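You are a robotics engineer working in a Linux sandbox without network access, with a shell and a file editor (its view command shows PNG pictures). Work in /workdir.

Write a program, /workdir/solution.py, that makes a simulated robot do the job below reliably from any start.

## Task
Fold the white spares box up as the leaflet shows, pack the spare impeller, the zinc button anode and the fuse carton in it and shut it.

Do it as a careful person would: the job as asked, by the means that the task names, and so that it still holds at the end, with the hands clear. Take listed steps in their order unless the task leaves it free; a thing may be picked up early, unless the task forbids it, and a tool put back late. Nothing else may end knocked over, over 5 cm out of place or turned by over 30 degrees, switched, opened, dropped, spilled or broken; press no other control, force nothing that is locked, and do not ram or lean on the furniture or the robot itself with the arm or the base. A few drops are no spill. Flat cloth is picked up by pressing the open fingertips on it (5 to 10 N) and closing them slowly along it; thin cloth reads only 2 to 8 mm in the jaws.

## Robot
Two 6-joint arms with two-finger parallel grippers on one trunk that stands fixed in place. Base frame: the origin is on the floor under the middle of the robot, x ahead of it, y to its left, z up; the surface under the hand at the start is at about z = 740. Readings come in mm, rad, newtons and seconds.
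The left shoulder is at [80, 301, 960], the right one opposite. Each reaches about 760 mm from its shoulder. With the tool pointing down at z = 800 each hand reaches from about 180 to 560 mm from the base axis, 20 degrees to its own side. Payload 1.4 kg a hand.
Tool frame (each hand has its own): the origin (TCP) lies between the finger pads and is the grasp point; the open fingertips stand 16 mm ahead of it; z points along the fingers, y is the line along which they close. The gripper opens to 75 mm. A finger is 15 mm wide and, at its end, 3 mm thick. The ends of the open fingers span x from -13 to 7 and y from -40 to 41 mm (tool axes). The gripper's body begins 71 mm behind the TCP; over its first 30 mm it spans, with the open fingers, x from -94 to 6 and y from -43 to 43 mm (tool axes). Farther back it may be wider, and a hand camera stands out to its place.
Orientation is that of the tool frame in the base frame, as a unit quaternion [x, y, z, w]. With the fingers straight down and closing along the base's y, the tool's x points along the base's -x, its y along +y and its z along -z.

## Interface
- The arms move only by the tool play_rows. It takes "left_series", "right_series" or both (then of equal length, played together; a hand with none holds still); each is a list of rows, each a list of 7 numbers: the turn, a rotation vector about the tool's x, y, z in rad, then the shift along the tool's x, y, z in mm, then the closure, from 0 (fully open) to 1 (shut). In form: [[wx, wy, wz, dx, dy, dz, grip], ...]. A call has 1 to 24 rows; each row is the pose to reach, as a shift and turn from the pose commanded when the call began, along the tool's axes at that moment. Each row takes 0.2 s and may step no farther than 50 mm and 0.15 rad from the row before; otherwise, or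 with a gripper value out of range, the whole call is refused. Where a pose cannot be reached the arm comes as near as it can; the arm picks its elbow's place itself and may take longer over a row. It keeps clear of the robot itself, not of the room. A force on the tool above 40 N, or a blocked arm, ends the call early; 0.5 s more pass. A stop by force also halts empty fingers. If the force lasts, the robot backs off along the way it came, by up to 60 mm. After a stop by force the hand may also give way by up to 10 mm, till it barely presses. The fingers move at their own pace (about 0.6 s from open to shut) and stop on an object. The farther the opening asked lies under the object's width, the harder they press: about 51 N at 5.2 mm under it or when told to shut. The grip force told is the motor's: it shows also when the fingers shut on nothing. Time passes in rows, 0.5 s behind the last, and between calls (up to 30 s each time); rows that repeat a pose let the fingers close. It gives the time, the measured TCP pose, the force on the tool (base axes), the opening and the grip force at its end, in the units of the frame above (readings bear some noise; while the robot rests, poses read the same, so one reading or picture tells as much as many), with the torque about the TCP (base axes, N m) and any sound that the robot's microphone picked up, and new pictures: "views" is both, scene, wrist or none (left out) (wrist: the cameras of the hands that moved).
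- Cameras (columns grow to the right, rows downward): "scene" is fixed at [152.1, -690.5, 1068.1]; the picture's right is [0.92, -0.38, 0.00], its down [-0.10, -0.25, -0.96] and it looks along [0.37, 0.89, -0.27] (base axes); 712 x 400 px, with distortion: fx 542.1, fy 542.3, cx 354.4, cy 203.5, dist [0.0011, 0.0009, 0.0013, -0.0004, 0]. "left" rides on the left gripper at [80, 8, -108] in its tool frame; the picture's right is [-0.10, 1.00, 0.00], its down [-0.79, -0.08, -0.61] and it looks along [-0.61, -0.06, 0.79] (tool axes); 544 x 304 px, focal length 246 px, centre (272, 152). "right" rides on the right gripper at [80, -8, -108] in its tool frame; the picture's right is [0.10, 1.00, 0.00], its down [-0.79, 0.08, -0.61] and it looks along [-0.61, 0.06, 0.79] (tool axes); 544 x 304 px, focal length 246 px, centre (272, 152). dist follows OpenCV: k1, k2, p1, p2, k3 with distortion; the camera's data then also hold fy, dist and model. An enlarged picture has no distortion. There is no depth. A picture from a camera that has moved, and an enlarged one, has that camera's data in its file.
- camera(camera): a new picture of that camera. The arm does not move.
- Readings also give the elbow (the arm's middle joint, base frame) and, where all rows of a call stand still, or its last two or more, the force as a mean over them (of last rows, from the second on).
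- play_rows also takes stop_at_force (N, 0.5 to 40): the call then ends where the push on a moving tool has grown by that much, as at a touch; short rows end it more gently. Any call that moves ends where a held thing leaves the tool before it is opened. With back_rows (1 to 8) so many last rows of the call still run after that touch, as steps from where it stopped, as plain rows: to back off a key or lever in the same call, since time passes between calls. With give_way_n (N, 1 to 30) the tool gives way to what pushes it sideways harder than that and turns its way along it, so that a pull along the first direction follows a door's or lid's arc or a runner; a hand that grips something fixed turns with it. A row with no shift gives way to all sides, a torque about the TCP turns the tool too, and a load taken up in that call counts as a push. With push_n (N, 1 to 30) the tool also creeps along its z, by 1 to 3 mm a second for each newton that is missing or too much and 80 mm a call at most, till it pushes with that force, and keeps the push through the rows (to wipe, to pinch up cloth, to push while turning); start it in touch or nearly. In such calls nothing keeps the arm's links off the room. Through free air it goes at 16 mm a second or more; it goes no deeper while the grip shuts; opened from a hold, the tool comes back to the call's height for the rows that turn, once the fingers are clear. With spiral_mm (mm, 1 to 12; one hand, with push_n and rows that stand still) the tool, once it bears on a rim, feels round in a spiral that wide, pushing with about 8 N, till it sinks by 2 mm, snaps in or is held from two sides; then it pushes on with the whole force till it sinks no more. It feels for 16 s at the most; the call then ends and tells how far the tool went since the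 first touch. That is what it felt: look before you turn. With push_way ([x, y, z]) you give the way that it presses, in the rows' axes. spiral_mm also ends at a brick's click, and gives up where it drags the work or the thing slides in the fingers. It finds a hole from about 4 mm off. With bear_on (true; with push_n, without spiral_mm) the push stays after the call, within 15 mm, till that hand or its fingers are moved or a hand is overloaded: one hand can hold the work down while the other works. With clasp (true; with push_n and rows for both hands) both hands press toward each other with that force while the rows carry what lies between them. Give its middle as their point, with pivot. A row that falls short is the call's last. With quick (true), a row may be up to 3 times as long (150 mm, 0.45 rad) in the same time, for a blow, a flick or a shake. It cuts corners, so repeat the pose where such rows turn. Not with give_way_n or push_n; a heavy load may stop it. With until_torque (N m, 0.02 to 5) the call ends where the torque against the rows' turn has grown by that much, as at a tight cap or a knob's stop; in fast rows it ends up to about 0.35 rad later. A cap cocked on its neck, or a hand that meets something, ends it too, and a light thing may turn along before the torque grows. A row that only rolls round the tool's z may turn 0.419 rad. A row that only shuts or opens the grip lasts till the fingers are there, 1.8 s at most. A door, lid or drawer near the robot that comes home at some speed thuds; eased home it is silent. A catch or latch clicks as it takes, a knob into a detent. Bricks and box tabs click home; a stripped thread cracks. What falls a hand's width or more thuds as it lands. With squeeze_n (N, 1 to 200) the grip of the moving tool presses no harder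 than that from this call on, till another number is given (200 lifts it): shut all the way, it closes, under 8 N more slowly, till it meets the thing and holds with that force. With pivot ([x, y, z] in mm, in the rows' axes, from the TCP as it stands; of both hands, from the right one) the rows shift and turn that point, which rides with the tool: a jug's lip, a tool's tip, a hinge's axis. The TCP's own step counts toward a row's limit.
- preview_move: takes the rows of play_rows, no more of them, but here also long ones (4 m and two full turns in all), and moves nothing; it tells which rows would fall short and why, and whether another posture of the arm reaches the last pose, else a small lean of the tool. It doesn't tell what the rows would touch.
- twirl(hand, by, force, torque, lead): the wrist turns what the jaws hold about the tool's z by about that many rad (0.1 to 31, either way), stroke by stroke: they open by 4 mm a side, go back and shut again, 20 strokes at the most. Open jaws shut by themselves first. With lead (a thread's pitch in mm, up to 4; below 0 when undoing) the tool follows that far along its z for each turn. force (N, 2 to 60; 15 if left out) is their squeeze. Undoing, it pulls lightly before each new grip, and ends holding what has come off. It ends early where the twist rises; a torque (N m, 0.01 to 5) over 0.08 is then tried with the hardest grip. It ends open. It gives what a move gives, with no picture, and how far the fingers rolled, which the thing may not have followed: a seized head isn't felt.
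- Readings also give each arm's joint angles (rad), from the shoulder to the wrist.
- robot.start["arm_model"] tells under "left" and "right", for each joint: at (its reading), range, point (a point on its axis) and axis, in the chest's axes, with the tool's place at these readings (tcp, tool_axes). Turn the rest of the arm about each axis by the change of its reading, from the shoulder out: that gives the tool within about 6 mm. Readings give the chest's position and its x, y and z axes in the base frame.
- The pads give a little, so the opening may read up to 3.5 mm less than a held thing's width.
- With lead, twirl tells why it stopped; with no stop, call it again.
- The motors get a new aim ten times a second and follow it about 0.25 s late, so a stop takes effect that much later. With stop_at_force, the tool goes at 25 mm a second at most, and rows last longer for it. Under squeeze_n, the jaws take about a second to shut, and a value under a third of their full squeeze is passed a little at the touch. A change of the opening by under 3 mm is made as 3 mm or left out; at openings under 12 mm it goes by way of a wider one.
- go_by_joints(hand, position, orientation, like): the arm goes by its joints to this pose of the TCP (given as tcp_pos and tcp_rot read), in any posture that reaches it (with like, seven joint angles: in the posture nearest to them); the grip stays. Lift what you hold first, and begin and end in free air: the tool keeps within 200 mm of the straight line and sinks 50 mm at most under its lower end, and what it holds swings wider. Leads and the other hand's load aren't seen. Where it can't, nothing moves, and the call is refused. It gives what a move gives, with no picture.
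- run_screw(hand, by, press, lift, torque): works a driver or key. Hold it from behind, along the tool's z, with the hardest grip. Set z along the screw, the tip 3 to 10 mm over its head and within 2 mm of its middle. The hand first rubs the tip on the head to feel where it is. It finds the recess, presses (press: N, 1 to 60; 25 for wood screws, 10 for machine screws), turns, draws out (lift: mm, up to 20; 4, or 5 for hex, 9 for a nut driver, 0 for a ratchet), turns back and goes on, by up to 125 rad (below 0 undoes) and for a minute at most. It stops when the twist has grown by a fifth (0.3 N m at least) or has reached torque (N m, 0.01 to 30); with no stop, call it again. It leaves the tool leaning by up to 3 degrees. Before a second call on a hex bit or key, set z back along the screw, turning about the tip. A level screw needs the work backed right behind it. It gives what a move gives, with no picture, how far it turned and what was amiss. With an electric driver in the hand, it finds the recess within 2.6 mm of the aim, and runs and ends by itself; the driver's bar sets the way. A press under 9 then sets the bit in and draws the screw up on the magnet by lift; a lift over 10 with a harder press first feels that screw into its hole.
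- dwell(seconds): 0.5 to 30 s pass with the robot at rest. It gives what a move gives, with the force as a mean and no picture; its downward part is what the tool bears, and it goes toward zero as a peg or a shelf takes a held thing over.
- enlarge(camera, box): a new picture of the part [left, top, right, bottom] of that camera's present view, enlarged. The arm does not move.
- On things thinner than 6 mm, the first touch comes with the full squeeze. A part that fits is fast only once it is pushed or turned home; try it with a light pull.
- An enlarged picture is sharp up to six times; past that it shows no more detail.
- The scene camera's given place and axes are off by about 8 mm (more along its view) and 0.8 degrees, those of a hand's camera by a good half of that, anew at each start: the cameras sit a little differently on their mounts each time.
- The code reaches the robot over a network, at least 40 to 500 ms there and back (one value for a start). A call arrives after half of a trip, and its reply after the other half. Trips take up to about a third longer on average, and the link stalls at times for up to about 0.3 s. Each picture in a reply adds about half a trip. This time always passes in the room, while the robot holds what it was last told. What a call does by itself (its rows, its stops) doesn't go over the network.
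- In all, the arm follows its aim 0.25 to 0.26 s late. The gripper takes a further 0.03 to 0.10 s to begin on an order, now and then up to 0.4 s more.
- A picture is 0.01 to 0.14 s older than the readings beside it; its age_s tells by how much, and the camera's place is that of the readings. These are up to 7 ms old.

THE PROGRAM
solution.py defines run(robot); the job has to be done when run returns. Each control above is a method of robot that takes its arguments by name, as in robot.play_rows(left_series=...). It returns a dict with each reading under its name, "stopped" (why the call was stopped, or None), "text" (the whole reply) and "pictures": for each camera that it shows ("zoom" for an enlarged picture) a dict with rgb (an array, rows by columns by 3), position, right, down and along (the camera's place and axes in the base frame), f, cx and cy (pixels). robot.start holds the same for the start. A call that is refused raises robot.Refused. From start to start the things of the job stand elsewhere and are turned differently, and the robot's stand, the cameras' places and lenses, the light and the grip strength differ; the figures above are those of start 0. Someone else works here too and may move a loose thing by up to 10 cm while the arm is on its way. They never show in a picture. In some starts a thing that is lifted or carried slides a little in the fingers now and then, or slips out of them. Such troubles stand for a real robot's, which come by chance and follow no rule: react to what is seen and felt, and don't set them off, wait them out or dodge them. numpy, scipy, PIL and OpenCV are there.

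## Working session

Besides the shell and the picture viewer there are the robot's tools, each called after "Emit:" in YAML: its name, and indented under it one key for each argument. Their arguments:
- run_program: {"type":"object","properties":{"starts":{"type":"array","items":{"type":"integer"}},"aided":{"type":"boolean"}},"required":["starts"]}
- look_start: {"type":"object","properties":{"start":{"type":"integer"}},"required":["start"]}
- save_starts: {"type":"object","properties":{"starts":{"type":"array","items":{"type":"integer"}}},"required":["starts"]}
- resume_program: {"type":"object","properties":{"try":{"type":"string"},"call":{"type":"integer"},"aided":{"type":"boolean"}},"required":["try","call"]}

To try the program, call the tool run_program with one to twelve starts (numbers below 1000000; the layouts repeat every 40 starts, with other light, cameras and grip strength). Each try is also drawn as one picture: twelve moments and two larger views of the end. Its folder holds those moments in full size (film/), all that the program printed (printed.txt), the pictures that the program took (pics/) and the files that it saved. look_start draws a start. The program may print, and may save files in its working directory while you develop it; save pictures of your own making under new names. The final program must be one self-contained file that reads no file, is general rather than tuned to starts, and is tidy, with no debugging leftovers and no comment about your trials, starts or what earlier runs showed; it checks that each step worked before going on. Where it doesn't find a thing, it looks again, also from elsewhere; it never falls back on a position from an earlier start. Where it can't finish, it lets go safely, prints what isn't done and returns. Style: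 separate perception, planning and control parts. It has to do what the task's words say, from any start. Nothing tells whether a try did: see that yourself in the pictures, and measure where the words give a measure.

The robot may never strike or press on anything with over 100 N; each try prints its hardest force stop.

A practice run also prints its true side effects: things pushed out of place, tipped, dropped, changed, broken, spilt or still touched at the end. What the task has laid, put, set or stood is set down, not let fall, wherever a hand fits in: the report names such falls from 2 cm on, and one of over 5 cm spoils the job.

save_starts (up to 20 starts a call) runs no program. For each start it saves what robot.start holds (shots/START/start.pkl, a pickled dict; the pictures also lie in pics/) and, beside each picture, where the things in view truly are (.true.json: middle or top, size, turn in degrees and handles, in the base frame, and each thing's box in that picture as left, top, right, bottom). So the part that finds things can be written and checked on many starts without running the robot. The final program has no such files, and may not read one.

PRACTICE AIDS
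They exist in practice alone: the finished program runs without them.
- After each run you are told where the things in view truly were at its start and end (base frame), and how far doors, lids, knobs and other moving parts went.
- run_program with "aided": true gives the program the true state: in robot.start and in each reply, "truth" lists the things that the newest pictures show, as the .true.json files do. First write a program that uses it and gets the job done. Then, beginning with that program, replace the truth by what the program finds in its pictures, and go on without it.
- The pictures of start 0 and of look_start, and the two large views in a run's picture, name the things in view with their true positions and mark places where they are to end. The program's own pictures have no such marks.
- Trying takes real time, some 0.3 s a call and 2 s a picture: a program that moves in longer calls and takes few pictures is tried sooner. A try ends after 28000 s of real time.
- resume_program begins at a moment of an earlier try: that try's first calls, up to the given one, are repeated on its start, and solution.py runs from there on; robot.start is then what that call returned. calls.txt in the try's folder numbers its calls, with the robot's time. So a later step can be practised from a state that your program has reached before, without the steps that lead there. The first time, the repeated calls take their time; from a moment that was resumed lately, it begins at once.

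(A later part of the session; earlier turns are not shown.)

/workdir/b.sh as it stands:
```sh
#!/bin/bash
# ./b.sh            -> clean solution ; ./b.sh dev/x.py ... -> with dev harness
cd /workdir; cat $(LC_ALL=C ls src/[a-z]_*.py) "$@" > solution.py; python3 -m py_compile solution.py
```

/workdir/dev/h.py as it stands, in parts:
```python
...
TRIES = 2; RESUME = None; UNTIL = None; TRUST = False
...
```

```bash
cd /workdir && cat dev/h.py; cat src/f_control.py
```

```text
# ---------------- development harness ----------------
import pickle, os, sys, time, types, traceback, gzip
np.set_printoptions(precision=1, suppress=True, linewidth=220)
TRIES = 2; RESUME = None; UNTIL = None; TRUST = False
_LOG = open('log.txt', 'w')
def log(*a): print(*a, file=_LOG, flush=True)
_m = types.ModuleType('sol'); sys.modules['sol'] = _m
def _export():
    for k, v in list(globals().items()):
        if isinstance(v, type) and not v.__module__.startswith(('scipy', 'numpy')): v.__module__ = 'sol'; setattr(_m, k, v)
CENTRES={'':('floor',(0,0)),'right back ear':('back ear+',(123,102.6)),'left back ear':('back ear-',(-123,102.6)),'right lid wing':('wing+',(112.3,204.6)),'left lid wing':('wing-',(-112.3,204.6)),'back wall':('back',(0,103.2)),'right side':('side+',(123.1,0)),'left side':('side-',(-123.1,0)),'lid':('lid',(0,201.3)),'inner wall':('inner',(0,-162.5)),'wall top':('top',(0,-133.1)),'front wall':('front',(0,-103.2)),'lid flap':('flap',(0,294.7)),'right front ear':('front ear+',(123,-102.5)),'left front ear':('front ear-',(-123,-102.5))}
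ITEMS={'spare impeller':'impeller','zinc button anode':'anode','fuse carton':'carton'}
def short(k): return k.replace(' ear','E').replace('front','f').replace('back','b').replace('side','s').replace('wing','w').replace('inner','in')
class Truth:
    def __init__(s): s.B=None; s.ang=dict.fromkeys(CREASES,0.0); s.W=np.eye(4); s.items={}; s.fresh=set(); s.tilt=0
    def update(s,L):
        T={t['name'].replace('white spares box','').strip():t for t in L}
        for k,n in ITEMS.items():
            if k in T: s.items[n]=(T[k]['centre'],T[k].get('yaw',0),T[k].get('tilt',0))
        if '' in T:
            s.tilt=T[''].get('tilt',0)
            s.B=on_table(*T['']['centre'][:2],T['']['yaw'])
        fresh={CENTRES[k][0] for k,t in T.items() if 'now' in t and k in CENTRES}
        for k,t in T.items():
            if 'now' in t and k in CENTRES: s.ang[CENTRES[k][0]]=t['now']
        s.fresh|=fresh
        seen=[(CENTRES[k],t['centre']) for k,t in T.items() if k in CENTRES]
        if len(seen)>2 and s.B is not None:
            free=[n for n in('back','lid','side+','side-','front','top') if n not in fresh]
            x0=np.r_[s.B[:2,3],yaw_of(s.B),[s.ang[n] for n in free]]
            def f(x):
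                P=panel_poses(on_table(*x[:3]),{**s.ang,**dict(zip(free,x[3:]))})
                return np.r_[np.concatenate([carry(P[n],[*c,1.5])-q for (n,c),q in seen]),0.05*(x-x0)]
            s.B=on_table(*least_squares(f,x0).x[:3])
class Counted:
    def __init__(s,robot,calls=0): s.inner=robot; s.calls=calls; s.start=robot.start; s.Refused=robot.Refused; s.truth=Truth()
    def __getattr__(s,n):
        f=getattr(s.inner,n)
        def g(**k):
            s.calls+=1; r=f(**k)
            if n=='camera' and r.get('truth'): s.truth.update(r['truth'])
            for l in r.get('text','').split('\n'):
                if l and not re.match(r' *(clock|left_|right_|chest|left joints|right joints|stops so far)',l) and n not in('camera','enlarge'): log('   TEXT',s.calls,l.replace('hand out of reach, approached as far as the arm can','OOR').replace('the arm would meet','meets').replace('(the readings are from after the stop); the commanded pose is now the measured one','')[:170])
            return r
        return g
def pl(T): return f"({T[0,3]:.0f},{T[1,3]:.0f},{yaw_of(T):.1f})"
def angs(a,keys=None): return ' '.join(f"{short(k)}={v:.0f}" for k,v in a.items() if (abs(v)>2.5 if keys is None else k in keys))
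def wrap_method(cls,name):
    def deco(f):
        old=getattr(cls,name); setattr(cls,name,lambda self,*a,**k:f(old,self,*a,**k)); return f
    return deco
LOOKS=[]
_locate_box=locate_box
def locate_box(pictures,place,angles,before,loose):
    st=_locate_box(pictures,place,angles,before,loose); LOOKS.append((list(pictures),place,dict(angles),dict(before),st)); return st
@wrap_method(Job,'set_down')
def _sd(old,j,T,place):
    if LOOKS and len(LOOKS[-1][0])==1: f=LOOKS[-1][4]; log('  glance',j.arms.robot.calls,f"mis {f.misfit():.2f}",np.array(gap(f.shape.place,j.place)))
    old(j,T,place)
def slim(p):
    q=copy.copy(p); q.classes=None; return q
@wrap_method(Worker,'look')
def _look(old,j,hands,subject=(),doubt=1.0):
    r=j.arms.robot; t=r.truth; t.fresh=set(); LOOKS.clear(); t0=time.process_time()
    try: old(j,hands,subject,doubt)
    finally:
        if LOOKS:
            pics,place,angles,bef,fit=LOOKS[-1]; st=fit.shape; s=f"  look {r.calls} {hands[0][0]}{len(pics)} {pl(st.place)} mis {fit.misfit():.2f} d{Doubt(st,subject,j.loose(),pics).left().max():.1f} {angs(st.angles,subject)} [{time.process_time()-t0:.0f}s]"
            if t.B is not None:
                D=inverse(t.W@t.B)@st.place; s+=f" err({D[0,3]:.1f},{D[1,3]:.1f},{yaw_of(D):.1f}) "+' '.join(f"{short(k)}:{st.angles[k]:.0f}/{t.ang[k]:.0f}" for k in CREASES if k in t.fresh and(abs(st.angles[k]-t.ang[k])>3.5 or k in subject))+(f' tilt{t.tilt}' if t.tilt else '')
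            log(s)
            with gzip.open(f'look{r.calls:04d}.pkl.gz','wb',compresslevel=1) as f: pickle.dump(dict(pics=[slim(p) for p in pics],pal=j.palettes,place=place,angles=angles,before=bef,state=(st.place,st.angles),B=None if t.B is None else t.W@t.B,ang=dict(t.ang),fresh=set(t.fresh)),f)
    if TRUST and t.B is not None: j.set_place(t.W@t.B); j.angles.update({k:t.ang[k] for k in t.fresh})
@wrap_method(Worker,'travel')
def _travel(old,j,hand,q,grip=None):
    old(j,hand,q,grip)
    if j.tight<-1: log('   tight route',hand,round(j.tight),j.arms.robot.calls)
@wrap_method(Worker,'see_spares')
def _see(old,j,p,*x):
    f=old(j,p,*x); t=j.arms.robot.truth
    with gzip.open(f'spare{j.arms.robot.calls:04d}.pkl.gz','wb',compresslevel=1) as g: pickle.dump(dict(pic=slim(p),pal=j.palettes,place=j.place,angles=dict(j.angles),packed=set(j.packed),found=f,spares=dict(j.spares),true={n:(carry(t.W,v[0]),v[1],v[2]) for n,v in t.items.items()}),g)
    log('  spares',j.arms.robot.calls,p.camera[0],*[f"{n}{pl(j.spares[n])}"+(f" err{(j.spares[n][:3,3]-carry(t.W,t.items[n][0]))[:2]}" if n in t.items else '') for n in f]); return f
@wrap_method(Worker,'perform')
def _perform(old,j,script):
    c=j.arms.robot.calls
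    try: old(j,script)
    finally: log('  script',getattr(script,'name',''),f"{c}-{j.arms.robot.calls}",f"w{j.arms.width(script.hand):.1f}")
_sinit=Script.__init__
def _named(self,*a,**k): _sinit(self,*a,**k); self.name=sys._getframe(1).f_code.co_name
Script.__init__=_named
_print=print
def print(*a,**k):
    _print(*a,**k)
    if not k: _print('  PRINT',*a,file=_LOG,flush=True)
@wrap_method(Arms,'ease')
def _ease(old,a,h):
    f=np.array(a.reply[h+'_wrist_force']); old(a,h); log('   hold reads',f,'->',np.array(a.reply[h+'_wrist_force']),'push',a.push[h])
@wrap_method(Job,'grasp')
def _grasp(old,j,name,plan):
    tr=old(j,name,plan); log('  grasp',name,j.arms.robot.calls,tr and (tr.hand,pl(tr.take),round(np.degrees(np.arccos(-tr.take[2,2]))),'->',pl(tr.put),round(j.arms.width(tr.hand),1))); return tr
@wrap_method(Job,'calibrate')
def _cal(old,j,hand,count):
    c=j.arms.robot.calls; p=old(j,hand,count); t=j.arms.robot.truth
    if t.B is not None: t.W=j.place@inverse(t.B)
    log('  calibrate',hand,f"{c}-{j.arms.robot.calls}",pl(j.place),'true',t.B is not None and pl(t.B),'misfit',round(j.calibration.solve(1),2),'tips',j.calibration.fingertips.get(hand) is not None); return p
SENT=[]; PEEK=[]; SPLIT=[0]
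def peek(a,tag=''):
    r=a.robot; t=r.truth; t.fresh=set()
    for c in PEEK[0]: r.camera(camera=c)
    log('    peek',r.calls,tag,pl(t.W@t.B),' '.join(f"{short(k)}={t.ang[k]:.1f}" for k in PEEK[1] if k in t.fresh),f'tilt{t.tilt}' if t.tilt else '',*[f"{h[0]}:d{(a.at(h)-a.goal(h))[:3,3].round().astype(int)} r{np.degrees(spin_of((inverse(a.goal(h))@a.at(h))[:3,:3])).round().astype(int)} f{a.felt(h).round().astype(int)} w{a.width(h):.1f} g{a.reply[h+'_gripper_force']:.0f}" for h in PEEK[2]])
@wrap_method(Arms,'move')
def _move(old,a,ways,*x,**k):
    if PEEK and SPLIT[0] and len(ways)==1:
        (h,w),=ways.items()
        for i in range(0,len(w),SPLIT[0]): old(a,{h:w[i:i+SPLIT[0]]},*x,**k); peek(a)
        return
    old(a,ways,*x,**k)
    if PEEK: peek(a)
@wrap_method(Arms,'send')
def _send(old,a,orders,o):
    try: return old(a,orders,o)
    finally: SENT.append((a.robot.calls,{h:(a.at(h),a.goal(h),a.felt(h),a.width(h),a.push[h],np.array(a.reply[h+'_wrist_force'])) for h in HANDS},list(orders)))
def checkpoint(j,k):
    r=j.arms.robot; reply=j.arms.reply; j.arms.robot=None; j.arms.reply={k:v for k,v in reply.items() if k not in('pictures','truth')}
    try:
        with gzip.open(f'stage{k:02d}.pkl.gz','wb',compresslevel=1) as f: pickle.dump((j,r.calls,r.truth),f)
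    finally: j.arms.robot=r; j.arms.reply=reply
def run(robot):
    _export(); first=0
    if RESUME:
        opts=[(f,pickle.load(gzip.open(f))) for f in ['/workdir/runs/%s/stage%02d.pkl.gz'%x for x in RESUME]]
        name,(job,calls,truth)=min(opts,key=lambda o:abs(o[1][0].arms.reply['clock']-robot.start['clock'])+100*np.abs(np.array(o[1][0].arms.reply['left_joint angles'])-robot.start['left_joint angles']).sum())
        log('resumed',name); job.__dict__.setdefault('packed',set())
        pass; job.arms.robot=Counted(robot,calls); job.arms.robot.truth=truth; job.arms.reply=robot.start; job.__dict__.setdefault('locked',()); job.arms.__dict__.setdefault('carried',None); first=int(name.split('stage')[1][:2])+1
        keep=job.angles; job.angles=dict.fromkeys(CREASES,0.0); job.sites=plan_sites(job,job.models); job.angles=keep
        log('  sites',' | '.join(f"{n} {pl(s.place)}={s.score:.0f}" for n,s in job.sites.items()))
    else: job=Job(Arms(Counted(robot)))
    r=job.arms.robot; what='start'
    try:
        for k,(what,action) in enumerate(job.stages()):
            if k<first: continue
            if UNTIL is not None and k>UNTIL: break
            log(f"STAGE {k} {what} call {r.calls} clock {job.arms.reply['clock']:.0f} {time.strftime('%H:%M:%S')}"); job.persist(action,TRIES)
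            if k==0: log('  leaflet',pl(job.leaflet),'table',yaw_of(job.table.place),job.table.low,job.table.high,' | '.join(f"{n} {pl(s.place)}={s.score:.0f}" for n,s in job.sites.items()))
            checkpoint(job,k); log('  saved',k,r.calls)
        else: print('ALL DONE',r.calls); log('ALL DONE',angs(job.angles),'TRUE',angs(r.truth.ang))
        if UNTIL is None: job.withdraw()
    except Exception as e:
        print('FAILED',what,r.calls,repr(e)[:200]); log('FAILED',what,traceback.format_exc()[-900:])
    pickle.dump(SENT,open('sent.pkl','wb'))


# =============================================================================
# Control
# =============================================================================

DRAG = np.radians([0.2, 0.45, 0.35, 0.3, 0.3, 0.3])  # how far friction leaves each joint behind
FIRM = 30.0  # N, as the motors read it


class Arms:
    """Moves the hands to true poses, and keeps track of what the motors were told."""

    def __init__(self, robot):
        self.robot, self.reply = robot, robot.start
        self.model = {h: ArmModel(h, robot.start) for h in HANDS}
        self.told = {h: self.joints(h) for h in HANDS}
        self.wanted = {h: self.joints(h) for h in HANDS}
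        self.push = {h: NO_PUSH for h in HANDS}
        self.grip = {h: closure(self.width(h)) for h in HANDS}
        self.trim = {h: np.zeros(6) for h in HANDS}
        self.lead = {h: np.zeros(6) for h in HANDS}
        self.scene_pose, self.clicks, self.adrift, self.carried = None, 0, set(), None

    def joints(self, hand):
        return joints_read(hand, self.reply)

    def width(self, hand):
        return self.reply[hand + "_grip_width"]

    def at(self, hand):
        """The true pose of the tool."""
        return self.model[hand].tool(self.joints(hand))

    def goal(self, hand):
        """The true pose that the tool is to have."""
        return self.model[hand].tool(self.wanted[hand])

    def hands(self):
        return {hand: (self.at(hand), self.width(hand)) for hand in HANDS}

    def felt(self, hand):
        """The force that the fingertip exerts, from how far the soft joints have given way."""
        give = self.told[hand] - self.trim[hand] - self.joints(hand)
        spring = tip_jacobian(hand, self.joints(hand)).T / STIFFNESS[:, None]
        return np.linalg.lstsq(spring / DRAG[:, None], give / DRAG, rcond=None)[0]

    def orders(self, hand, rows):
        """Rows of [joints, push, closure, motor angles, lead], allowing for the joints' give and friction."""
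        lead, before = self.lead[hand], self.wanted[hand]
        out = [(before, self.push[hand], self.grip[hand], self.told[hand], lead)]
        for q, push, grip in rows:
            lead, before = np.clip(lead + 4 * (q - before), -DRAG, DRAG), q
            give = tip_jacobian(hand, q).T @ push / STIFFNESS if push.any() else 0.0
            out.append((q, push, grip, np.clip(q + self.trim[hand] + lead + give, JOINT_LOW + 0.004, JOINT_HIGH - 0.004), lead))
        return out

    def in_steps(self, series):
        """The orders for the hands, with rows put in wherever a step would be too long."""
        length = max(map(len, series.values()))
        orders = {h: self.orders(h, rows + rows[-1:] * (length - len(rows))) for h, rows in series.items()}
        out = {h: [] for h in orders}
        for i in range(length):
            for count in range(1, 200):
                parts = {h: [[a + (b - a) * k / count for a, b in zip(*rows[i:i + 2])] for k in range(count + 1)]
                         for h, rows in orders.items()}
                poses = [[forward(h, row[3]) for row in part] for h, part in parts.items()]
                if all(d < 40 and a < 7 for way in poses for d, a in map(gap, way, way[1:])):
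                    break
            for hand, part in parts.items():
                out[hand] += [(*row[:2], orders[hand][i + 1][2], *row[3:]) for row in part[1:]]
        return out

    def send(self, orders, options):
        """Play the rows of one call; returns how many of them were played."""
        arguments = {}
        for hand, rows in orders.items():
            back = inverse(forward(hand, self.told[hand]))
            steps = [(back @ forward(hand, row[3]), row[2]) for row in rows]
            arguments[hand + "_series"] = [[*map(float, spin_of(D[:3, :3])), *map(float, D[:3, 3]), float(grip)] for D, grip in steps]
        self.reply = self.robot.play_rows(**arguments, **options)
        text = self.reply["text"]
        self.clicks += sum(line.count("click") for line in text.split("\n") if line.startswith("heard"))
        short = {hand: (float(far), np.degrees(float(angle))) for hand, far, angle in
                 re.findall(r"(\w+) hand out of reach.*?short by ([\d.]+) mm and ([\d.]+) rad", text)}
        done = min([len(rows), *map(int, re.findall(r"(?:stopped in |\()row (\d+)", text))])
        for hand, rows in orders.items():
            told = ([self.told[hand]] + [row[3] for row in rows])[max(done - 1, 0)]
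            self.wanted[hand], self.push[hand], self.grip[hand], self.told[hand], self.lead[hand] = rows[max(done - 1, 0)]
            if hand in short:
                step = np.array(gap(forward(hand, told), forward(hand, self.told[hand])))
                missing = min(1.0, np.dot(short[hand], (1, 4)) / (step @ (1, 4) + 1e-6)) * (self.told[hand] - told)
                self.told[hand], self.wanted[hand] = self.told[hand] - missing, self.wanted[hand] - missing
                self.adrift.add(hand)
        if any(far > 8 or angle > 4 for far, angle in short.values()) and not self.reply["stopped"]:
            raise Hitch(f"the {' and '.join(short)} arm cannot get there")
        return done

    def take_up(self, hand):
        """Go on from where the hand has truly got to."""
        self.told[hand] = self.wanted[hand] = self.joints(hand)
        self.push[hand], self.lead[hand] = NO_PUSH, np.zeros(6)
        self.adrift.add(hand)

    def anchor(self, hand):
        """Name the pose of a hand in free air afresh, after the robot has changed it by itself."""
        T = forward(hand, self.told[hand])
        try:
            self.reply = self.robot.go_by_joints(hand=hand, position=T[:3, 3].tolist(), like=list(self.reply[hand + "_joint angles"]),
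                                                 orientation=Rotation.from_matrix(T[:3, :3]).as_quat().tolist())
            self.adrift.discard(hand)
        except self.robot.Refused:
            pass

    def play(self, series, **options):
        """Play {hand: [(joints, push, closure)]}."""
        orders = self.in_steps(series)
        length = len(next(iter(orders.values())))
        size = -(-length // -(-length // 24))
        done = self.send({h: rows[:size] for h, rows in orders.items()}, options)
        if self.reply["stopped"]:
            self.after_stop(self.reply["stopped"], series)
            done = min(done, length - 1)
        if done < length:
            self.play({h: [row[:3] for row in rows[done:]] for h, rows in orders.items()}, **options)

    def after_stop(self, reason, moving):
        """A stop slackens both arms. If it was harmless, let the hand that holds the work press again, if need be less."""
        holders = {h: (self.wanted[h], self.push[h] * (0.85 if f"({h} hand)" in reason else 1), self.grip[h])
                   for h in HANDS if h not in moving and self.push[h].any()}
        for hand in HANDS:
            self.take_up(hand)
        let_card_go = "left the tool" in reason and not self.carried
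        if not let_card_go and not any(f"({h} hand)" in reason and -push[2] > 11 for h, (_, push, _) in holders.items()):
            raise Hitch(reason)
        for hand, hold in holders.items():
            self.press_again(hand, *hold)

    def press_again(self, hand, q, push, grip):
        try:
            self.play({hand: [(q, s * push, grip) for s in (0, 0.3, 0.6, 0.85, 1, 1)]})
        except Hitch:
            if np.linalg.norm(push) < 14:
                raise
            self.press_again(hand, q, 0.85 * push, grip)

    def line(self, hand, aims, step):
        """Rows along straight lines through the aims (plain poses mean no push)."""
        here, push, grip, rows = self.goal(hand), self.push[hand], self.grip[hand], []
        for aim in map(as_aim, aims):
            grip = grip if aim.grip is None else aim.grip
            distance, angle = gap(here, aim.T)
            change = np.linalg.norm(aim.push - push)
            count = int(max(1, np.ceil(distance / step + change / 3), np.ceil(angle / min(6.0, 2 + step / 2) + change / 3)))
            for s in np.arange(1, count + 1) / count:
                rows.append((self.model[hand].joints_for(blend(here, aim.T, s))[0], push + s * (aim.push - push), grip))
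            here, push = aim.T, aim.push
        return rows

    def move(self, ways, step=30.0, **options):
        self.play({h: self.line(h, w, step) for h, w in ways.items()}, **options)

    def swing(self, hand, route, grip, still=3):
        """Go through a list of joint angles, straight in the joints, and come to rest."""
        self.play({hand: [(q, NO_PUSH, grip) for q in route + route[-1:] * still]})
        if hand in self.adrift:
            self.anchor(hand)

    def ease(self, hand):
        """Lessen a lasting push, if it reads near the force at which the robot stops."""
        over = np.linalg.norm(self.reply[hand + "_wrist_force"]) - FIRM
        if over > 1 and self.push[hand].any():
            self.play({hand: [(self.wanted[hand], self.push[hand] * max(0.5, 1 - over / FIRM), self.grip[hand])] * 2})

    def wait(self, seconds):
        self.reply = self.robot.dwell(seconds=seconds)

    def settle(self, *hands, within=1.0, tries=3):
        """Trim the orders until the tools in free air truly are where they should be."""
        for _ in range(tries):
            off = [h for h in hands if gap(self.at(h), self.goal(h))[0] > within]
            if not off:
                return
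            for hand in off:
                self.trim[hand] = np.clip(self.trim[hand] + 0.9 * (self.wanted[hand] - self.joints(hand)), -0.03, 0.03)
            self.play({h: [(self.wanted[h], self.push[h], self.grip[h])] * 2 for h in off})

    def catch_up(self, hands, along):
        """Push harder along these axes while the work holds the hands back."""
        for _ in range(4):
            lags = {hand: (self.goal(hand) - self.at(hand))[:3, 3] * along for hand in hands}
            if max(map(np.linalg.norm, lags.values())) < 2.5:
                return
            self.move({hand: [Aim(self.goal(hand), self.push[hand] + np.clip(0.2 * lag, -2, 2))] * 3 for hand, lag in lags.items()})

    def picture(self, camera):
        """A new picture, with the robot itself masked."""
        picture = Picture(self.robot.camera(camera=camera)["pictures"][camera], camera)
        if camera != "scene":
            picture.joints = solve_arm(camera, picture.pose @ inverse(self.model[camera].mount))[0]
        self.situate(picture)
        picture.hidden = picture.covered(robot_hulls(self.hands(), camera), 4)
        return picture

    def situate(self, picture):
        """Give a picture the true pose of its camera, as well as that is known now."""
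        if picture.camera == "scene":
            picture.pose = picture.pose if self.scene_pose is None else self.scene_pose
        else:
            model = self.model[picture.camera]
            picture.pose = model.tool(picture.joints) @ model.camera_mount()
```

```bash
cd /workdir && cat > dev/r.py <<'EOF'
RESUME=[('077_start138',9)]; TRIES=1; UNTIL=10
_rf=raise_front
def raise_front(box,*a,**k):
    PEEK[:]=[['scene'],['front','top','inner'],['left']]; SPLIT[0]=1
    return _rf(box,*a,**k)
EOF
./b.sh dev/h.py dev/r.py; grep -n "raise_front" src/*.py; grep -n "class Layout" -A75 src/e_plan.py | head -130
```

```text
src/e_planb.py:159:def raise_front(box, bite=12.0):
src/e_planc.py:19:    steps += [Step("raise the front wall", "tray", (lid, 58, 41, 22), lambda box, again: raise_front(box, 12 + again), {"front": (25, 120)}),
96:class Layout:
97-    """Where the box and the things around it are, and the poses that follow from that."""
98-
99-    def __init__(self, place):
100-        self.angles, self.leaflet, self.table = dict.fromkeys(CREASES, 0.0), None, None
101-        self.spares, self.load, self.locked = {}, dict.fromkeys(HANDS, np.zeros((0, 3))), ()
102-        self.otherwise = {}  # the other angles that the creases worked since the last look may have
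103-        self.packed = set()
104-        self.set_place(place)
105-
106-    def set_place(self, place):
107-        """u points away from the robot across the box, v from the lid to the front wall."""
108-        self.spares.update({name: place @ inverse(self.place) @ self.spares[name] for name in self.packed})
109-        self.place, self.far = place, int(np.sign(place[0, 0]))
110-        self.u, self.v = self.far * place[:3, 0], -place[:3, 1]
111-        self.front_hand, self.lid_hand = HANDS if self.v[1] > 0 else HANDS[::-1]
112-
113-    def spot(self, u, v, z):
114-        return self.place[:3, 3] + u * self.u + v * self.v + z * Z
115-
116-    def tilt(self, camera, lean_u=0.0, lean_v=0.0):
117-        """A tool pointing down with its camera to that side, its top then leant along u and v."""
118-        return turn(np.cross(Z, self.v), lean_v) @ turn(np.cross(Z, self.u), lean_u) @ axes(-Z, camera)
119-
120-    def panel(self, name, **changes):
121-        return panel_poses(self.place, {**self.angles, **changes})[name]
122-
123-    def loose(self):
124-        """The creases that have been bent and are not locked."""
125-        return [name for name in CREASES if abs(self.angles[name]) > 3 and name not in self.locked]
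126-
127-    def panels(self):
128-        """Each panel's pose, and how far from there it may truly be."""
129-        hulls, sway = box_hulls(self.place, self.angles), np.zeros(len(PANELS))
130-        for name, doubt in {**dict.fromkeys(self.loose(), 2), **dict.fromkeys(self.otherwise, 7)}.items():
131-            bent = box_hulls(self.place, {**self.angles, name: self.angles[name] + doubt})
132-            sway = np.hypot(sway, [np.linalg.norm(a - b, axis=1).max() for a, b in zip(hulls, bent)])
133-        return {name: (P, far) for (name, P), far in zip(panel_poses(self.place, self.angles).items(), sway)}
134-
135-    def clearances(self, hand, T, width, panels, other=None):
136-        """How far an arm keeps from each obstacle, beyond the margin that it needs."""
137-        points = carry(T, np.vstack([*hand_points(width), self.load[hand]]))
138-        centres, radii = arm_balls(hand, T)
139-        shoulder = np.r_[np.linalg.norm(points - arm_base(hand), axis=1) - SHOULDER, np.full(len(radii), np.inf)]
140-        points, radii = np.vstack([points, centres]), np.r_[np.zeros(len(points)), radii]
141-        found = {"beam": np.minimum(box_distance(points, *BEAM), shoulder), "table": points[:, 2] - TABLE}
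142-        if self.leaflet is not None:
143-            found["leaflet"] = leaflet_distance(self.leaflet, points)
144-        if self.spares:
145-            found["spares"] = np.min([spare_distance(name, place, points) for name, place in self.spares.items()], 0)
146-        found.update({name: panel_distance(name, P, points) - sway for name, (P, sway) in panels.items()})
147-        out = {name: float((d - radii).min()) - MARGIN.get(name, 10.0) for name, d in found.items()}
148-        if other is not None:
149-            out["arm"] = hands_apart({hand: T, opposite(hand): other[0]}, {hand: width, opposite(hand): other[1]}) - MARGIN["arm"]
150-        return out
151-
152-    def route(self, model, start, goal, width, other):
153-        """Joint angles to pass through from start to goal, as clear of everything as the two ends allow."""
154-        panels = self.panels()
155-        tools = [model.tool(q) for q in (start, goal)]
156-        at_ends = [self.clearances(model.hand, T, width, panels, other) for T in tools]
157-        known = {}
158-
159-        def leg(a, b):
160-            key = a.tobytes() + b.tobytes()
161-            if key not in known:
162-                worst = 0.0
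163-                for q in np.linspace(a, b, 3 + int(np.abs(b - a).max() / 0.07))[1:]:
164-                    T = model.tool(q)
165-                    away = [0.15 * gap(T, end)[0] for end in tools]
166-                    for name, c in self.clearances(model.hand, T, width, panels, other).items():
167-                        worst = min(worst, c - min(0.0, *(e[name] + d - 2 for e, d in zip(at_ends, away))))
168-                known[key] = worst
169-            return known[key]
170-
171-        def stops(T):
```

Emit:
resume_program:
  try: "077_start138"
  call: 260
  aided: true

```text
start 138: the program ran to its end; ended at 862 s after 83 calls; force stops 0; side effects: spares box is still touched; picture: runs/083_start138/film.png
truly, at the start (base frame, mm): white spares box middle [362.0, 74.0, 741.0], turned -154.0 degrees; spare impeller middle [548.0, 431.0, 751.0], turned 5.0 degrees; white spares box inside top [363.0, 72.0, 743.0], turned -154.0 degrees; zinc button anode middle [349.0, 401.0, 750.0], turned -58.0 degrees; fuse carton middle [312.0, -291.0, 750.0], turned 34.0 degrees; white spares box right back ear middle [296.0, -72.0, 741.0], turned to 0.0 degrees (shut 90.0, open 0.0); white spares box right side middle [251.0, 21.0, 741.0], turned to 0.0 degrees (shut 90.0, open 0.0); white spares box right lid wing middle [349.0, -159.0, 741.0], turned to 0.0 degrees (shut 90.0, open 0.0); white spares box back wall middle [407.0, -19.0, 741.0], turned to -0.0 degrees (shut 90.0, open 0.0); white spares box inner wall middle [292.0, 220.0, 741.0], turned to -0.0 degrees (shut 90.0, open 0.0); white spares box wall top middle [305.0, 194.0, 741.0], turned to -0.0 degrees (shut 90.0, open 0.0); white spares box lid middle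 [449.0, -108.0, 741.0], turned to 0.0 degrees (shut 90.0, open 0.0); white spares box front wall middle [318.0, 167.0, 741.0], turned to -0.0 degrees (shut 90.0, open 0.0); white spares box right front ear middle [207.0, 113.0, 741.0], turned to -0.0 degrees (shut 90.0, open 0.0); white spares box left front ear middle [429.0, 219.0, 741.0], turned to -0.0 degrees (shut 90.0, open 0.0); white spares box lid flap middle [490.0, -192.0, 741.0], turned to 0.0 degrees (shut 90.0, open 0.0)
truly, at the end (base frame, mm): white spares box middle [411.0, 37.0, 741.0], turned -179.0 degrees; spare impeller middle [548.0, 431.0, 751.0], turned 5.0 degrees; white spares box inside top [411.0, 35.0, 743.0], turned -179.0 degrees; zinc button anode middle [349.0, 401.0, 750.0], turned -58.0 degrees; fuse carton middle [320.0, -474.0, 750.0], turned -37.0 degrees; white spares box back wall middle [413.0, -67.0, 741.0], turned to 0.1 degrees (shut 90.0, open 0.0); white spares box right back ear middle [344.0, -39.0, 769.0], turned to 87.5 degrees (shut 90.0, open 0.0); white spares box left back ear middle [481.0, -37.0, 769.0], turned to 86.8 degrees (shut 90.0, open 0.0); white spares box right front ear middle [341.0, 111.0, 770.0], turned to 86.6 degrees (shut 90.0, open 0.0); white spares box inner wall middle [409.0, 179.0, 797.0], turned to 1.4 degrees (shut 90.0, open 0.0); white spares box wall top middle [409.0, 157.0, 778.0], turned to 1.3 degrees (shut 90.0, open 0.0); white spares box right side middle [313.0, 35.0, 768.0], turned to 86.9 degrees (shut 90.0, open 0.0); white spares box left side middle [509.0, 38.0, 768.0], turned to 87.6 degrees (shut 90.0, open 0.0); white spares box front wall middle [410.0, 134.0, 759.0], turned to 39.7 degrees (shut 90.0, open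 0.0); white spares box lid middle [414.0, -165.0, 742.0], turned to -0.1 degrees (shut 90.0, open 0.0); white spares box left front ear middle [478.0, 113.0, 769.0], turned to 86.9 degrees (shut 90.0, open 0.0)
truly, parts that move: white spares box right back ear turns from 90 (shut) to 0 (open) degrees: 0 at the start, 0 to 87.6 on the way, 87.5 at the end; white spares box right side turns from 90 (shut) to 0 (open) degrees: 0 at the start, 0 to 87.4 on the way, 86.9 at the end; white spares box right lid wing turns from 90 (shut) to 0 (open) degrees: 0 at the start, 0 to 0.3 on the way, 0.3 at the end; white spares box back wall turns from 90 (shut) to 0 (open) degrees: -0 at the start, -0.1 to 0.1 on the way, 0.1 at the end; white spares box inner wall turns from 90 (shut) to 0 (open) degrees: -0 at the start, -0.1 to 8.7 on the way, 1.4 at the end; white spares box wall top turns from 90 (shut) to 0 (open) degrees: -0 at the start, -0 to 9.8 on the way, 1.3 at the end; white spares box lid turns from 90 (shut) to 0 (open) degrees: 0 at the start, -0.1 to 0 on the way, -0.1 at the end; white spares box front wall turns from 90 (shut) to 0 (open) degrees: -0 at the start, -0 to 82.2 on the way, 39.7 at the end
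```

```bash
cd /workdir && grep peek runs/083_start138/log.txt | cut -c10-140 | head -44; sed -n 1,75p src/e_planc.py
```

```text
262  (398,35,-179.7) f=-0.0 top=0.6 in=-0.1  l:d[-1  1  0] r[0 0 0] f[ 0 -1 -2] w0.0 g2
264  (398,35,-179.7) f=-0.0 top=0.6 in=-0.1  l:d[5 0 4] r[-1  0  1] f[0 0 0] w0.0 g2
269  (398,35,-179.7) f=-0.0 top=0.6 in=-0.1  l:d[5 0 5] r[-1  0  1] f[ 0  0 -1] w0.0 g2
271  (398,35,-179.7) f=-0.0 top=0.6 in=-0.1  l:d[5 0 5] r[-1  0  1] f[ 0  0 -1] w0.0 g2
273  (398,35,-179.7) f=0.0 top=0.6 in=-0.1  l:d[5 0 5] r[-1  0  1] f[ 0  0 -1] w0.0 g2
281  (398,35,-179.8) f=-0.0 top=0.6 in=-0.1  l:d[ 1 -3 -3] r[0 0 0] f[0 0 1] w40.0 g0
283  (398,35,-179.8) f=-0.0 top=0.6 in=-0.1  l:d[-3 -3 -4] r[0 0 0] f[0 0 1] w40.0 g0
285  (398,35,-179.8) f=-0.0 top=0.6 in=-0.1  l:d[-2 -3 -1] r[0 1 1] f[ 1  0 -4] w40.0 g0
287  (398,35,-179.8) f=-0.0 top=0.6 in=-0.1  l:d[-2  4 -2] r[-2  1  1] f[ 1 -2 -3] w40.2 g1
289  (398,35,-179.8) f=-0.0 top=0.6 in=-0.1  l:d[-1  2 -1] r[-1  1  1] f[ 1 -4 -4] w40.2 g2
291  (398,35,-179.8) f=-0.0 top=0.6 in=-0.1  l:d[-3  2 -3] r[-2  1  1] f[  1  -4 -13] w40.0 g0
293  (398,35,-179.8) f=-0.0 top=0.6 in=-0.1  l:d[-3  3 -3] r[-2  1  1] f[  1  -5 -13] w40.2 g1
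295  (398,35,-179.8) f=-0.0 top=0.6 in=-0.1  l:d[-2  2 -1] r[-2  1  1] f[ 1 -5 -4] w40.2 g2
297  (398,35,-179.8) f=-0.0 top=0.5 in=-0.0  l:d[-1 -1  0] r[0 1 1] f[ 1 -5 -2] w40.2 g2
299  (398,35,-179.8) f=1.6 top=0.5 in=-0.0  l:d[-1 -1 -2] r[0 1 1] f[ 0 -4  3] w40.2 g2
301  (398,35,-179.8) f=3.1 top=1.2 in=0.8  l:d[-1 -1 -3] r[-1  0  1] f[-1 -3  5] w40.4 g2
303  (398,35,-179.8) f=4.9 top=2.6 in=2.1  l:d[-1 -1 -3] r[-1  1  1] f[-1 -4  4] w40.4 g2
305  (398,35,-179.8) f=6.9 top=3.8 in=3.3  l:d[-1 -1 -3] r[-1  1  1] f[ 0 -4  3] w40.2 g2
307  (398,34,-179.8) f=6.9 top=3.9 in=3.3  l:d[-1 -1 -3] r[-1  1  1] f[ 0 -4  3] w40.2 g2
309  (398,34,-179.7) f=6.4 top=4.1 in=3.6  l:d[-1 -2 -3] r[0 0 1] f[-1 -5  5] w40.4 g3
311  (398,34,-179.8) f=6.1 top=4.9 in=4.3  l:d[-1 -2 -2] r[0 1 1] f[ 0 -6  1] w40.4 g3
313  (398,34,-179.8) f=8.4 top=5.7 in=5.1  l:d[-2 -5 -3] r[1 1 1] f[ 0 -4  3] w40.4 g2
315  (398,34,-179.8) f=8.4 top=5.7 in=5.1  l:d[-2 -5 -3] r[1 1 1] f[ 0 -4  3] w40.2 g2
317  (398,34,-179.8) f=8.3 top=6.0 in=5.3  l:d[-2 -7 -2] r[1 1 1] f[-1 -3  3] w40.2 g2
319  (398,34,-179.8) f=8.3 top=6.0 in=5.3  l:d[-2 -7 -2] r[1 1 1] f[-1 -3  3] w40.2 g1
321  (398,33,-179.8) f=10.3 top=6.5 in=5.8  l:d[-2  0 -5] r[-1  1  0] f[ 0 -4  1] w40.4 g3
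323  (398,33,-179.7) f=17.5 top=9.8 in=8.7  l:d[-3 -2 -4] r[0 1 0] f[ 0 -1  3] w40.2 g1
325  (398,33,-179.7) f=28.4 top=9.5 in=8.4  l:d[-4 -2 -4] r[0 1 0] f[ 0 -1  2] w40.2 g1
327  (398,33,-179.8) f=38.6 top=9.5 in=8.4  l:d[-1 -4 -4] r[0 0 1] f[ 0 -1  2] w40.2 g1
329  (398,33,-179.8) f=47.9 top=9.5 in=8.4  l:d[ 0 -3 -2] r[1 0 1] f[ 0 -1  2] w40.2 g1
331  (398,33,-179.8) f=58.9 top=7.3 in=6.3  l:d[-1 -2 -2] r[0 0 1] f[ 0 -1  2] w40.2 g1
333  (398,33,-179.8) f=82.2 top=6.4 in=5.5  l:d[-1 -4 -2] r[0 1 1] f[ 0 -1  1] w40.0 g1
335  (398,33,-179.8) f=70.4 top=4.2 in=3.7  l:d[-2  0 -4] r[0 1 1] f[0 1 3] w40.0 g0
337  (398,33,-179.8) f=57.6 top=3.4 in=3.2  l:d[-2 -1 -4] r[0 0 1] f[0 1 3] w40.0 g0
339  (398,33,-179.8) f=46.2 top=2.1 in=2.1  l:d[-1 -1 -4] r[0 1 0] f[0 0 1] w40.0 g0
341  (398,33,-179.8) f=39.7 top=1.3 in=1.4  l:d[ 0 -1 -2] r[0 1 0] f[0 1 2] w40.0 g0


# ----- The order of the steps, and where the box has to lie for them ----------

# holder: the arguments of hold_floor, or None for a grip on the front wall; plan(box, earlier tries) gives a script.
Step = collections.namedtuple("Step", "what site holder plan ranges")


def procedure(box):
    """The leaflet's steps; each is done when the creases' angles are within these ranges."""
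    front, lid, signs = box.front_hand, box.lid_hand, (box.far, -box.far)
    steps = [Step("raise the sides", "tray", (lid, 35, 35, 22), lambda box, again, s=s: raise_side(box, s, 4 + again),
                  {"side" + ends(s): (35, 120), "front ear" + ends(s): (-40, BENT_EAR)}) for s in signs]
    steps += [Step("raise the sides", "tray", (lid, 55, 41, 22), lambda box, again, s=s: press_side(box, s),
                   {"side" + ends(s): (81, 120)}) for s in signs]
    steps += [Step(f"fold the {end} ears in", "tray", (holder, 115, 35, 18),
                   lambda box, again, end=end, s=s: fold_ear(box, end, s, 34 + 8 * again), {f"{end} ear{ends(s)}": (70, 120)})
              for end, holder in (("front", lid), ("back", front)) for s in signs]
    steps += [Step("raise the front wall", "tray", (lid, 58, 41, 22), lambda box, again: raise_front(box, 12 + again), {"front": (25, 120)}),
              Step("lock the inner wall", "tray", (lid, 58, 41, 22), lambda box, again: roll_over(box), {"top": (80, 100), "inner": (80, 100)}),
              Step("raise the back wall and the lid", "lid", None, lambda box, again: raise_lid(box), {"back": (24, 100)})]
    steps += [Step("fold the wings", "wing" + ends(s), None, lambda box, again, s=s: fold_wing(box, s), {"wing" + ends(s): (80, 120)})
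              for s in signs[::-1]]
    return steps + [Step("fold the flap", "flap", None, lambda box, again: fold_flap(box), {"flap": (55, 120)})]


def holding(box, holder):
    return hold_front(box) if holder is None else hold_floor(box, *holder)


class Site:
    """Rates the places of the box for a group of scripts, by the room (mm) that the tightest pose leaves."""

    AMPLE = 24.0

    def __init__(self, box, models):
        self.box, self.models, self.poses, self.body = box, models, [], np.zeros((0, 3))

    def add(self, rehearsal, script):
        back = inverse(rehearsal.place)
        for hand, T, width in script.poses():
            if not self.poses or np.max(gap(back @ T, self.poses[-1][1])) > 8:
                self.poses.append((hand, back @ T, width))
        self.body = np.vstack([self.body, *box_hulls(np.eye(4), rehearsal.angles)])

    def rate(self, place, to_beat=-np.inf):
        box = self.box
        floor = carry(place, [(*corner, 0) for corner in PANELS["floor"][3]])
        worst = min(self.AMPLE, 0.5 * (box.table.inset(floor).min() + 45), leaflet_distance(box.leaflet, carry(place, self.body)).min())
        for k, (hand, T, width) in enumerate(self.poses):
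            if worst <= to_beat:
                self.poses.insert(0, self.poses.pop(max(k - 1, 0)))
                break
            room = box.clearances(hand, place @ T, width, {})
            worst = min(worst, 4 * (np.degrees(self.models[hand].joints_for(place @ T)[1]) - 1.5), room["beam"], room["leaflet"])
        return worst

    def choose(self, near):
        """Settle on the best place; of equally good ones, on the nearest to this one."""
        side, square = np.sign(near[0, 0]), 90 - 90 * np.sign(near[0, 0])
        grid = [on_table(x, -side * y, square + yaw) for x in range(330, 471, 14) for y in range(-80, 181, 20) for yaw in range(-24, 25, 6)]
        self.place, self.score = near, -np.inf

        def consider(places):
            for place in places:
                score = self.rate(place, self.score + 0.3)
                if score > self.score + 0.3:
                    self.place, self.score = place, score

        consider(sorted(grid, key=lambda place: np.dot(gap(place, near), (1, 3))))
        for step in (8, 4, 4, 2):
            consider([on_table(*(np.r_[self.place[:2, 3], yaw_of(self.place)] + step * np.array(move) * (1, 1, 0.4)))
                      for move in itertools.product((0, -1, 1), repeat=3)])
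        return self.place
```

```bash
cd /workdir && grep -n "def raise_front" -A22 old/src_1215/e_planb.py; ls old
```

```text
158:def raise_front(box, force=7.0):
159-    """Lift the flat front end by the friction of a pad on its edge, and crease the front wall."""
160-    length, v = WALL + WALL_TOP + INNER, box.v
161-
162-    def lifted(k):
163-        T = on_arc(box, 1, length - np.interp(k, [0, 24, 40], [3, 5, 6]), k, np.interp(k, [0, 12, 24, 40], [8, 3, 3, 12]))
164-        return Aim(T, min(force, 270 / (length * sind(k))) * (0.15 * Z - v))
165-
166-    script, start = Script(box.front_hand, {"front": 38.0}), on_arc(box, 1, length + 9, 0, 8)
167-    script.reach(shifted(start, 10 * Z), closure(40))
168-    script.move([shifted(start, 3 * Z), Aim(start, -2 * Z), Aim(on_arc(box, 1, length, 0, 8), -2 * Z - v),
169-                 Aim(on_arc(box, 1, length - 2, 0, 8), -2 * Z - force * v)], 5)
170-    script.move([lifted(k) for k in np.arange(3, 40, 3)], 5)
171-    script.move([Aim(on_arc(box, 1, *k), -2 * v) for k in ((100, 45, 18), (95, 55, 20), (92, 65, 20), (92, 75, 20), (92, 86, 20))], 6)
172-    script.move([on_arc(box, 1, 95, k, 20) for k in (75, 60, 45)] + [shifted(on_arc(box, 1, 95, 42, 20), 50 * Z)], 10)
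173-    return script
174-
175-
176-def astride(box, inner, outer, z, lean=0.0, down=0.0, inward=0.0):
177-    """The fingers astride the front wall, with their pads at these places along v."""
178-    rot = box.tilt(-box.u, 0, lean)
179-    tip = (0, (inner - outer) / 2 * np.sign(rot[:, 1] @ box.v), 16)
180-    return Aim(placed(rot, tip, box.spot(0, inner, z)), -down * Z - inward * box.v, closure(outer - inner))
common.py
src_054
src_1105
src_1215
src_before_job
src_v1
```

```bash
cd /workdir && sed -n 1,110p src/c_box.py
```

```text
# =============================================================================
# Model of the box
# =============================================================================

# The box frame has its origin on the table under the middle of the floor; y points to the lid.
CARD = 3.0
HALF_X, HALF_Y, WALL = 96.5, 76.5, 53.0
EAR_HINGE, EAR = 73.2, 59.5
WING_HINGE, WING = 92.1, 44.6
LID, FLAP, WALL_TOP, INNER = 143.1, 44.0, 6.7, 51.7


def symmetric(half):
    return half + [(-x, y) for x, y in half[::-1]]


def mirrored(outline, sx, sy=1):
    outline = [(sx * x, sy * y) for x, y in outline]
    return outline if sx * sy > 0 else outline[::-1]


def make_panels():
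    """name: (parent, point of the crease, its axis, outline anticlockwise), all in the flat blank."""
    panels = {
        "floor": (None, None, None, symmetric([(96.5, -76.5), (96.5, 76.5)])),
        "front": ("floor", (0, -76.5), -X, symmetric([(97.8, -129.5), (97.8, -84), (96.5, -76.5)])),
        "top": ("front", (0, -129.5), -X, symmetric([(93.2, -136.2), (93.5, -129.5)])),
        "inner": ("top", (0, -136.2), -X, symmetric([(36, -188), (37.5, -191), (68.5, -191), (70, -188),
                                                    (90.5, -188), (93.2, -136.2)])),
        "back": ("floor", (0, 76.5), X, symmetric([(96.5, 76.5), (96.5, 129.6)])),
        "lid": ("back", (0, 129.6), X, symmetric([(92.3, 129.6), (92.3, 272.7)])),
        "flap": ("lid", (0, 272.7), X, symmetric([(87.2, 272.7), (75.2, 316.7)])),
    }
    side = [(96.5, -73.2), (149.3, -73.2), (149.3, 73.2), (96.5, 73.2)]
    ear = [(100, 73.2), (147.5, 73.2), (147.5, 113.2), (137.5, 133), (100, 133)]
    wing = [(92.1, 136), (99, 137.3), (110, 144), (119, 153), (128, 167), (136.7, 185), (136.7, 248), (92.1, 265.6)]
    for s, sign in ((1, "+"), (-1, "-")):
        panels["side" + sign] = ("floor", (s * HALF_X, 0), -s * Y, mirrored(side, s))
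        panels["front ear" + sign] = ("side" + sign, (0, -EAR_HINGE), -X, mirrored(ear, s, -1))
        panels["back ear" + sign] = ("side" + sign, (0, EAR_HINGE), X, mirrored(ear, s))
        panels["wing" + sign] = ("lid", (s * WING_HINGE, 0), -s * Y, mirrored(wing, s))
    return panels


PANELS = make_panels()
CREASES = list(PANELS)[1:]


def panel_poses(place, angles):
    """For each panel, the motion that takes it from the flat blank to where it is."""
    poses = {"floor": place}
    for name, (parent, point, axis, _) in PANELS.items():
        if parent:
            poses[name] = poses[parent] @ about((*point, CARD / 2), turn(axis, angles.get(name, 0.0)))
    return poses


def box_hulls(place, angles):
    return [carry(P, [(*corner, z) for corner in PANELS[name][3] for z in (0, CARD)])
            for name, P in panel_poses(place, angles).items()]


def hull_planes(outline):
    hull = cv2.convexHull(np.array(outline, np.float32))[:, 0].astype(float)
    along = np.roll(hull, -1, 0) - hull
    normal = np.column_stack([along[:, 1], -along[:, 0]]) / np.linalg.norm(along, axis=1)[:, None]
    return normal, (hull * normal).sum(1)


PANEL_PLANES = {name: hull_planes(panel[3]) for name, panel in PANELS.items()}


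def beside(name, points):
    """How far points of the flat blank lie outside a panel."""
    normal, offset = PANEL_PLANES[name]
    return (points[..., :2] @ normal.T - offset).max(-1)


def panel_distance(name, place, points):
    p = (points - place[:3, 3]) @ place[:3, :3]
    out, over = beside(name, p), np.abs(p[:, 2] - CARD / 2) - CARD / 2
    return np.hypot(np.maximum(out, 0), np.maximum(over, 0)) + np.minimum(np.maximum(out, over), 0)


def edge_samples(outline, step):
    """Points along an outline, and the outward normals there."""
    points, normals = [], []
    for a, b in zip(np.array(outline, float), np.roll(np.array(outline, float), -1, 0)):
        length = np.linalg.norm(b - a)
        if length > 10:
            d = (b - a) / length
            for t in np.linspace(3, length - 3, max(2, int((length - 6) / step) + 1)):
                points.append([*(a + t * d), 0])
                normals.append([d[1], -d[0], 0])
    return np.array(points), np.array(normals)


def on_blank(points, margin=0.0):
    return np.any([beside(name, points) < margin for name in PANELS], 0)


def make_blank_rim():
    points, normals = map(np.vstack, zip(*(edge_samples(panel[3], 4.0) for panel in PANELS.values())))
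    free = ~on_blank(points + 4.5 * normals) & ~on_blank(points + 8 * normals)
    return points[free] + CARD * Z, normals[free]


def make_edges():
    """Short pieces of the panels' edge faces, and the two slots: (panel, four corners, normal, whether it is cut)."""
    pieces = [(0, [(s * x, y, CARD) for x, y in ((36.5, -72), (69.5, -72), (69.5, -67.7), (36.5, -67.7))], Z, True) for s in (1, -1)]
```

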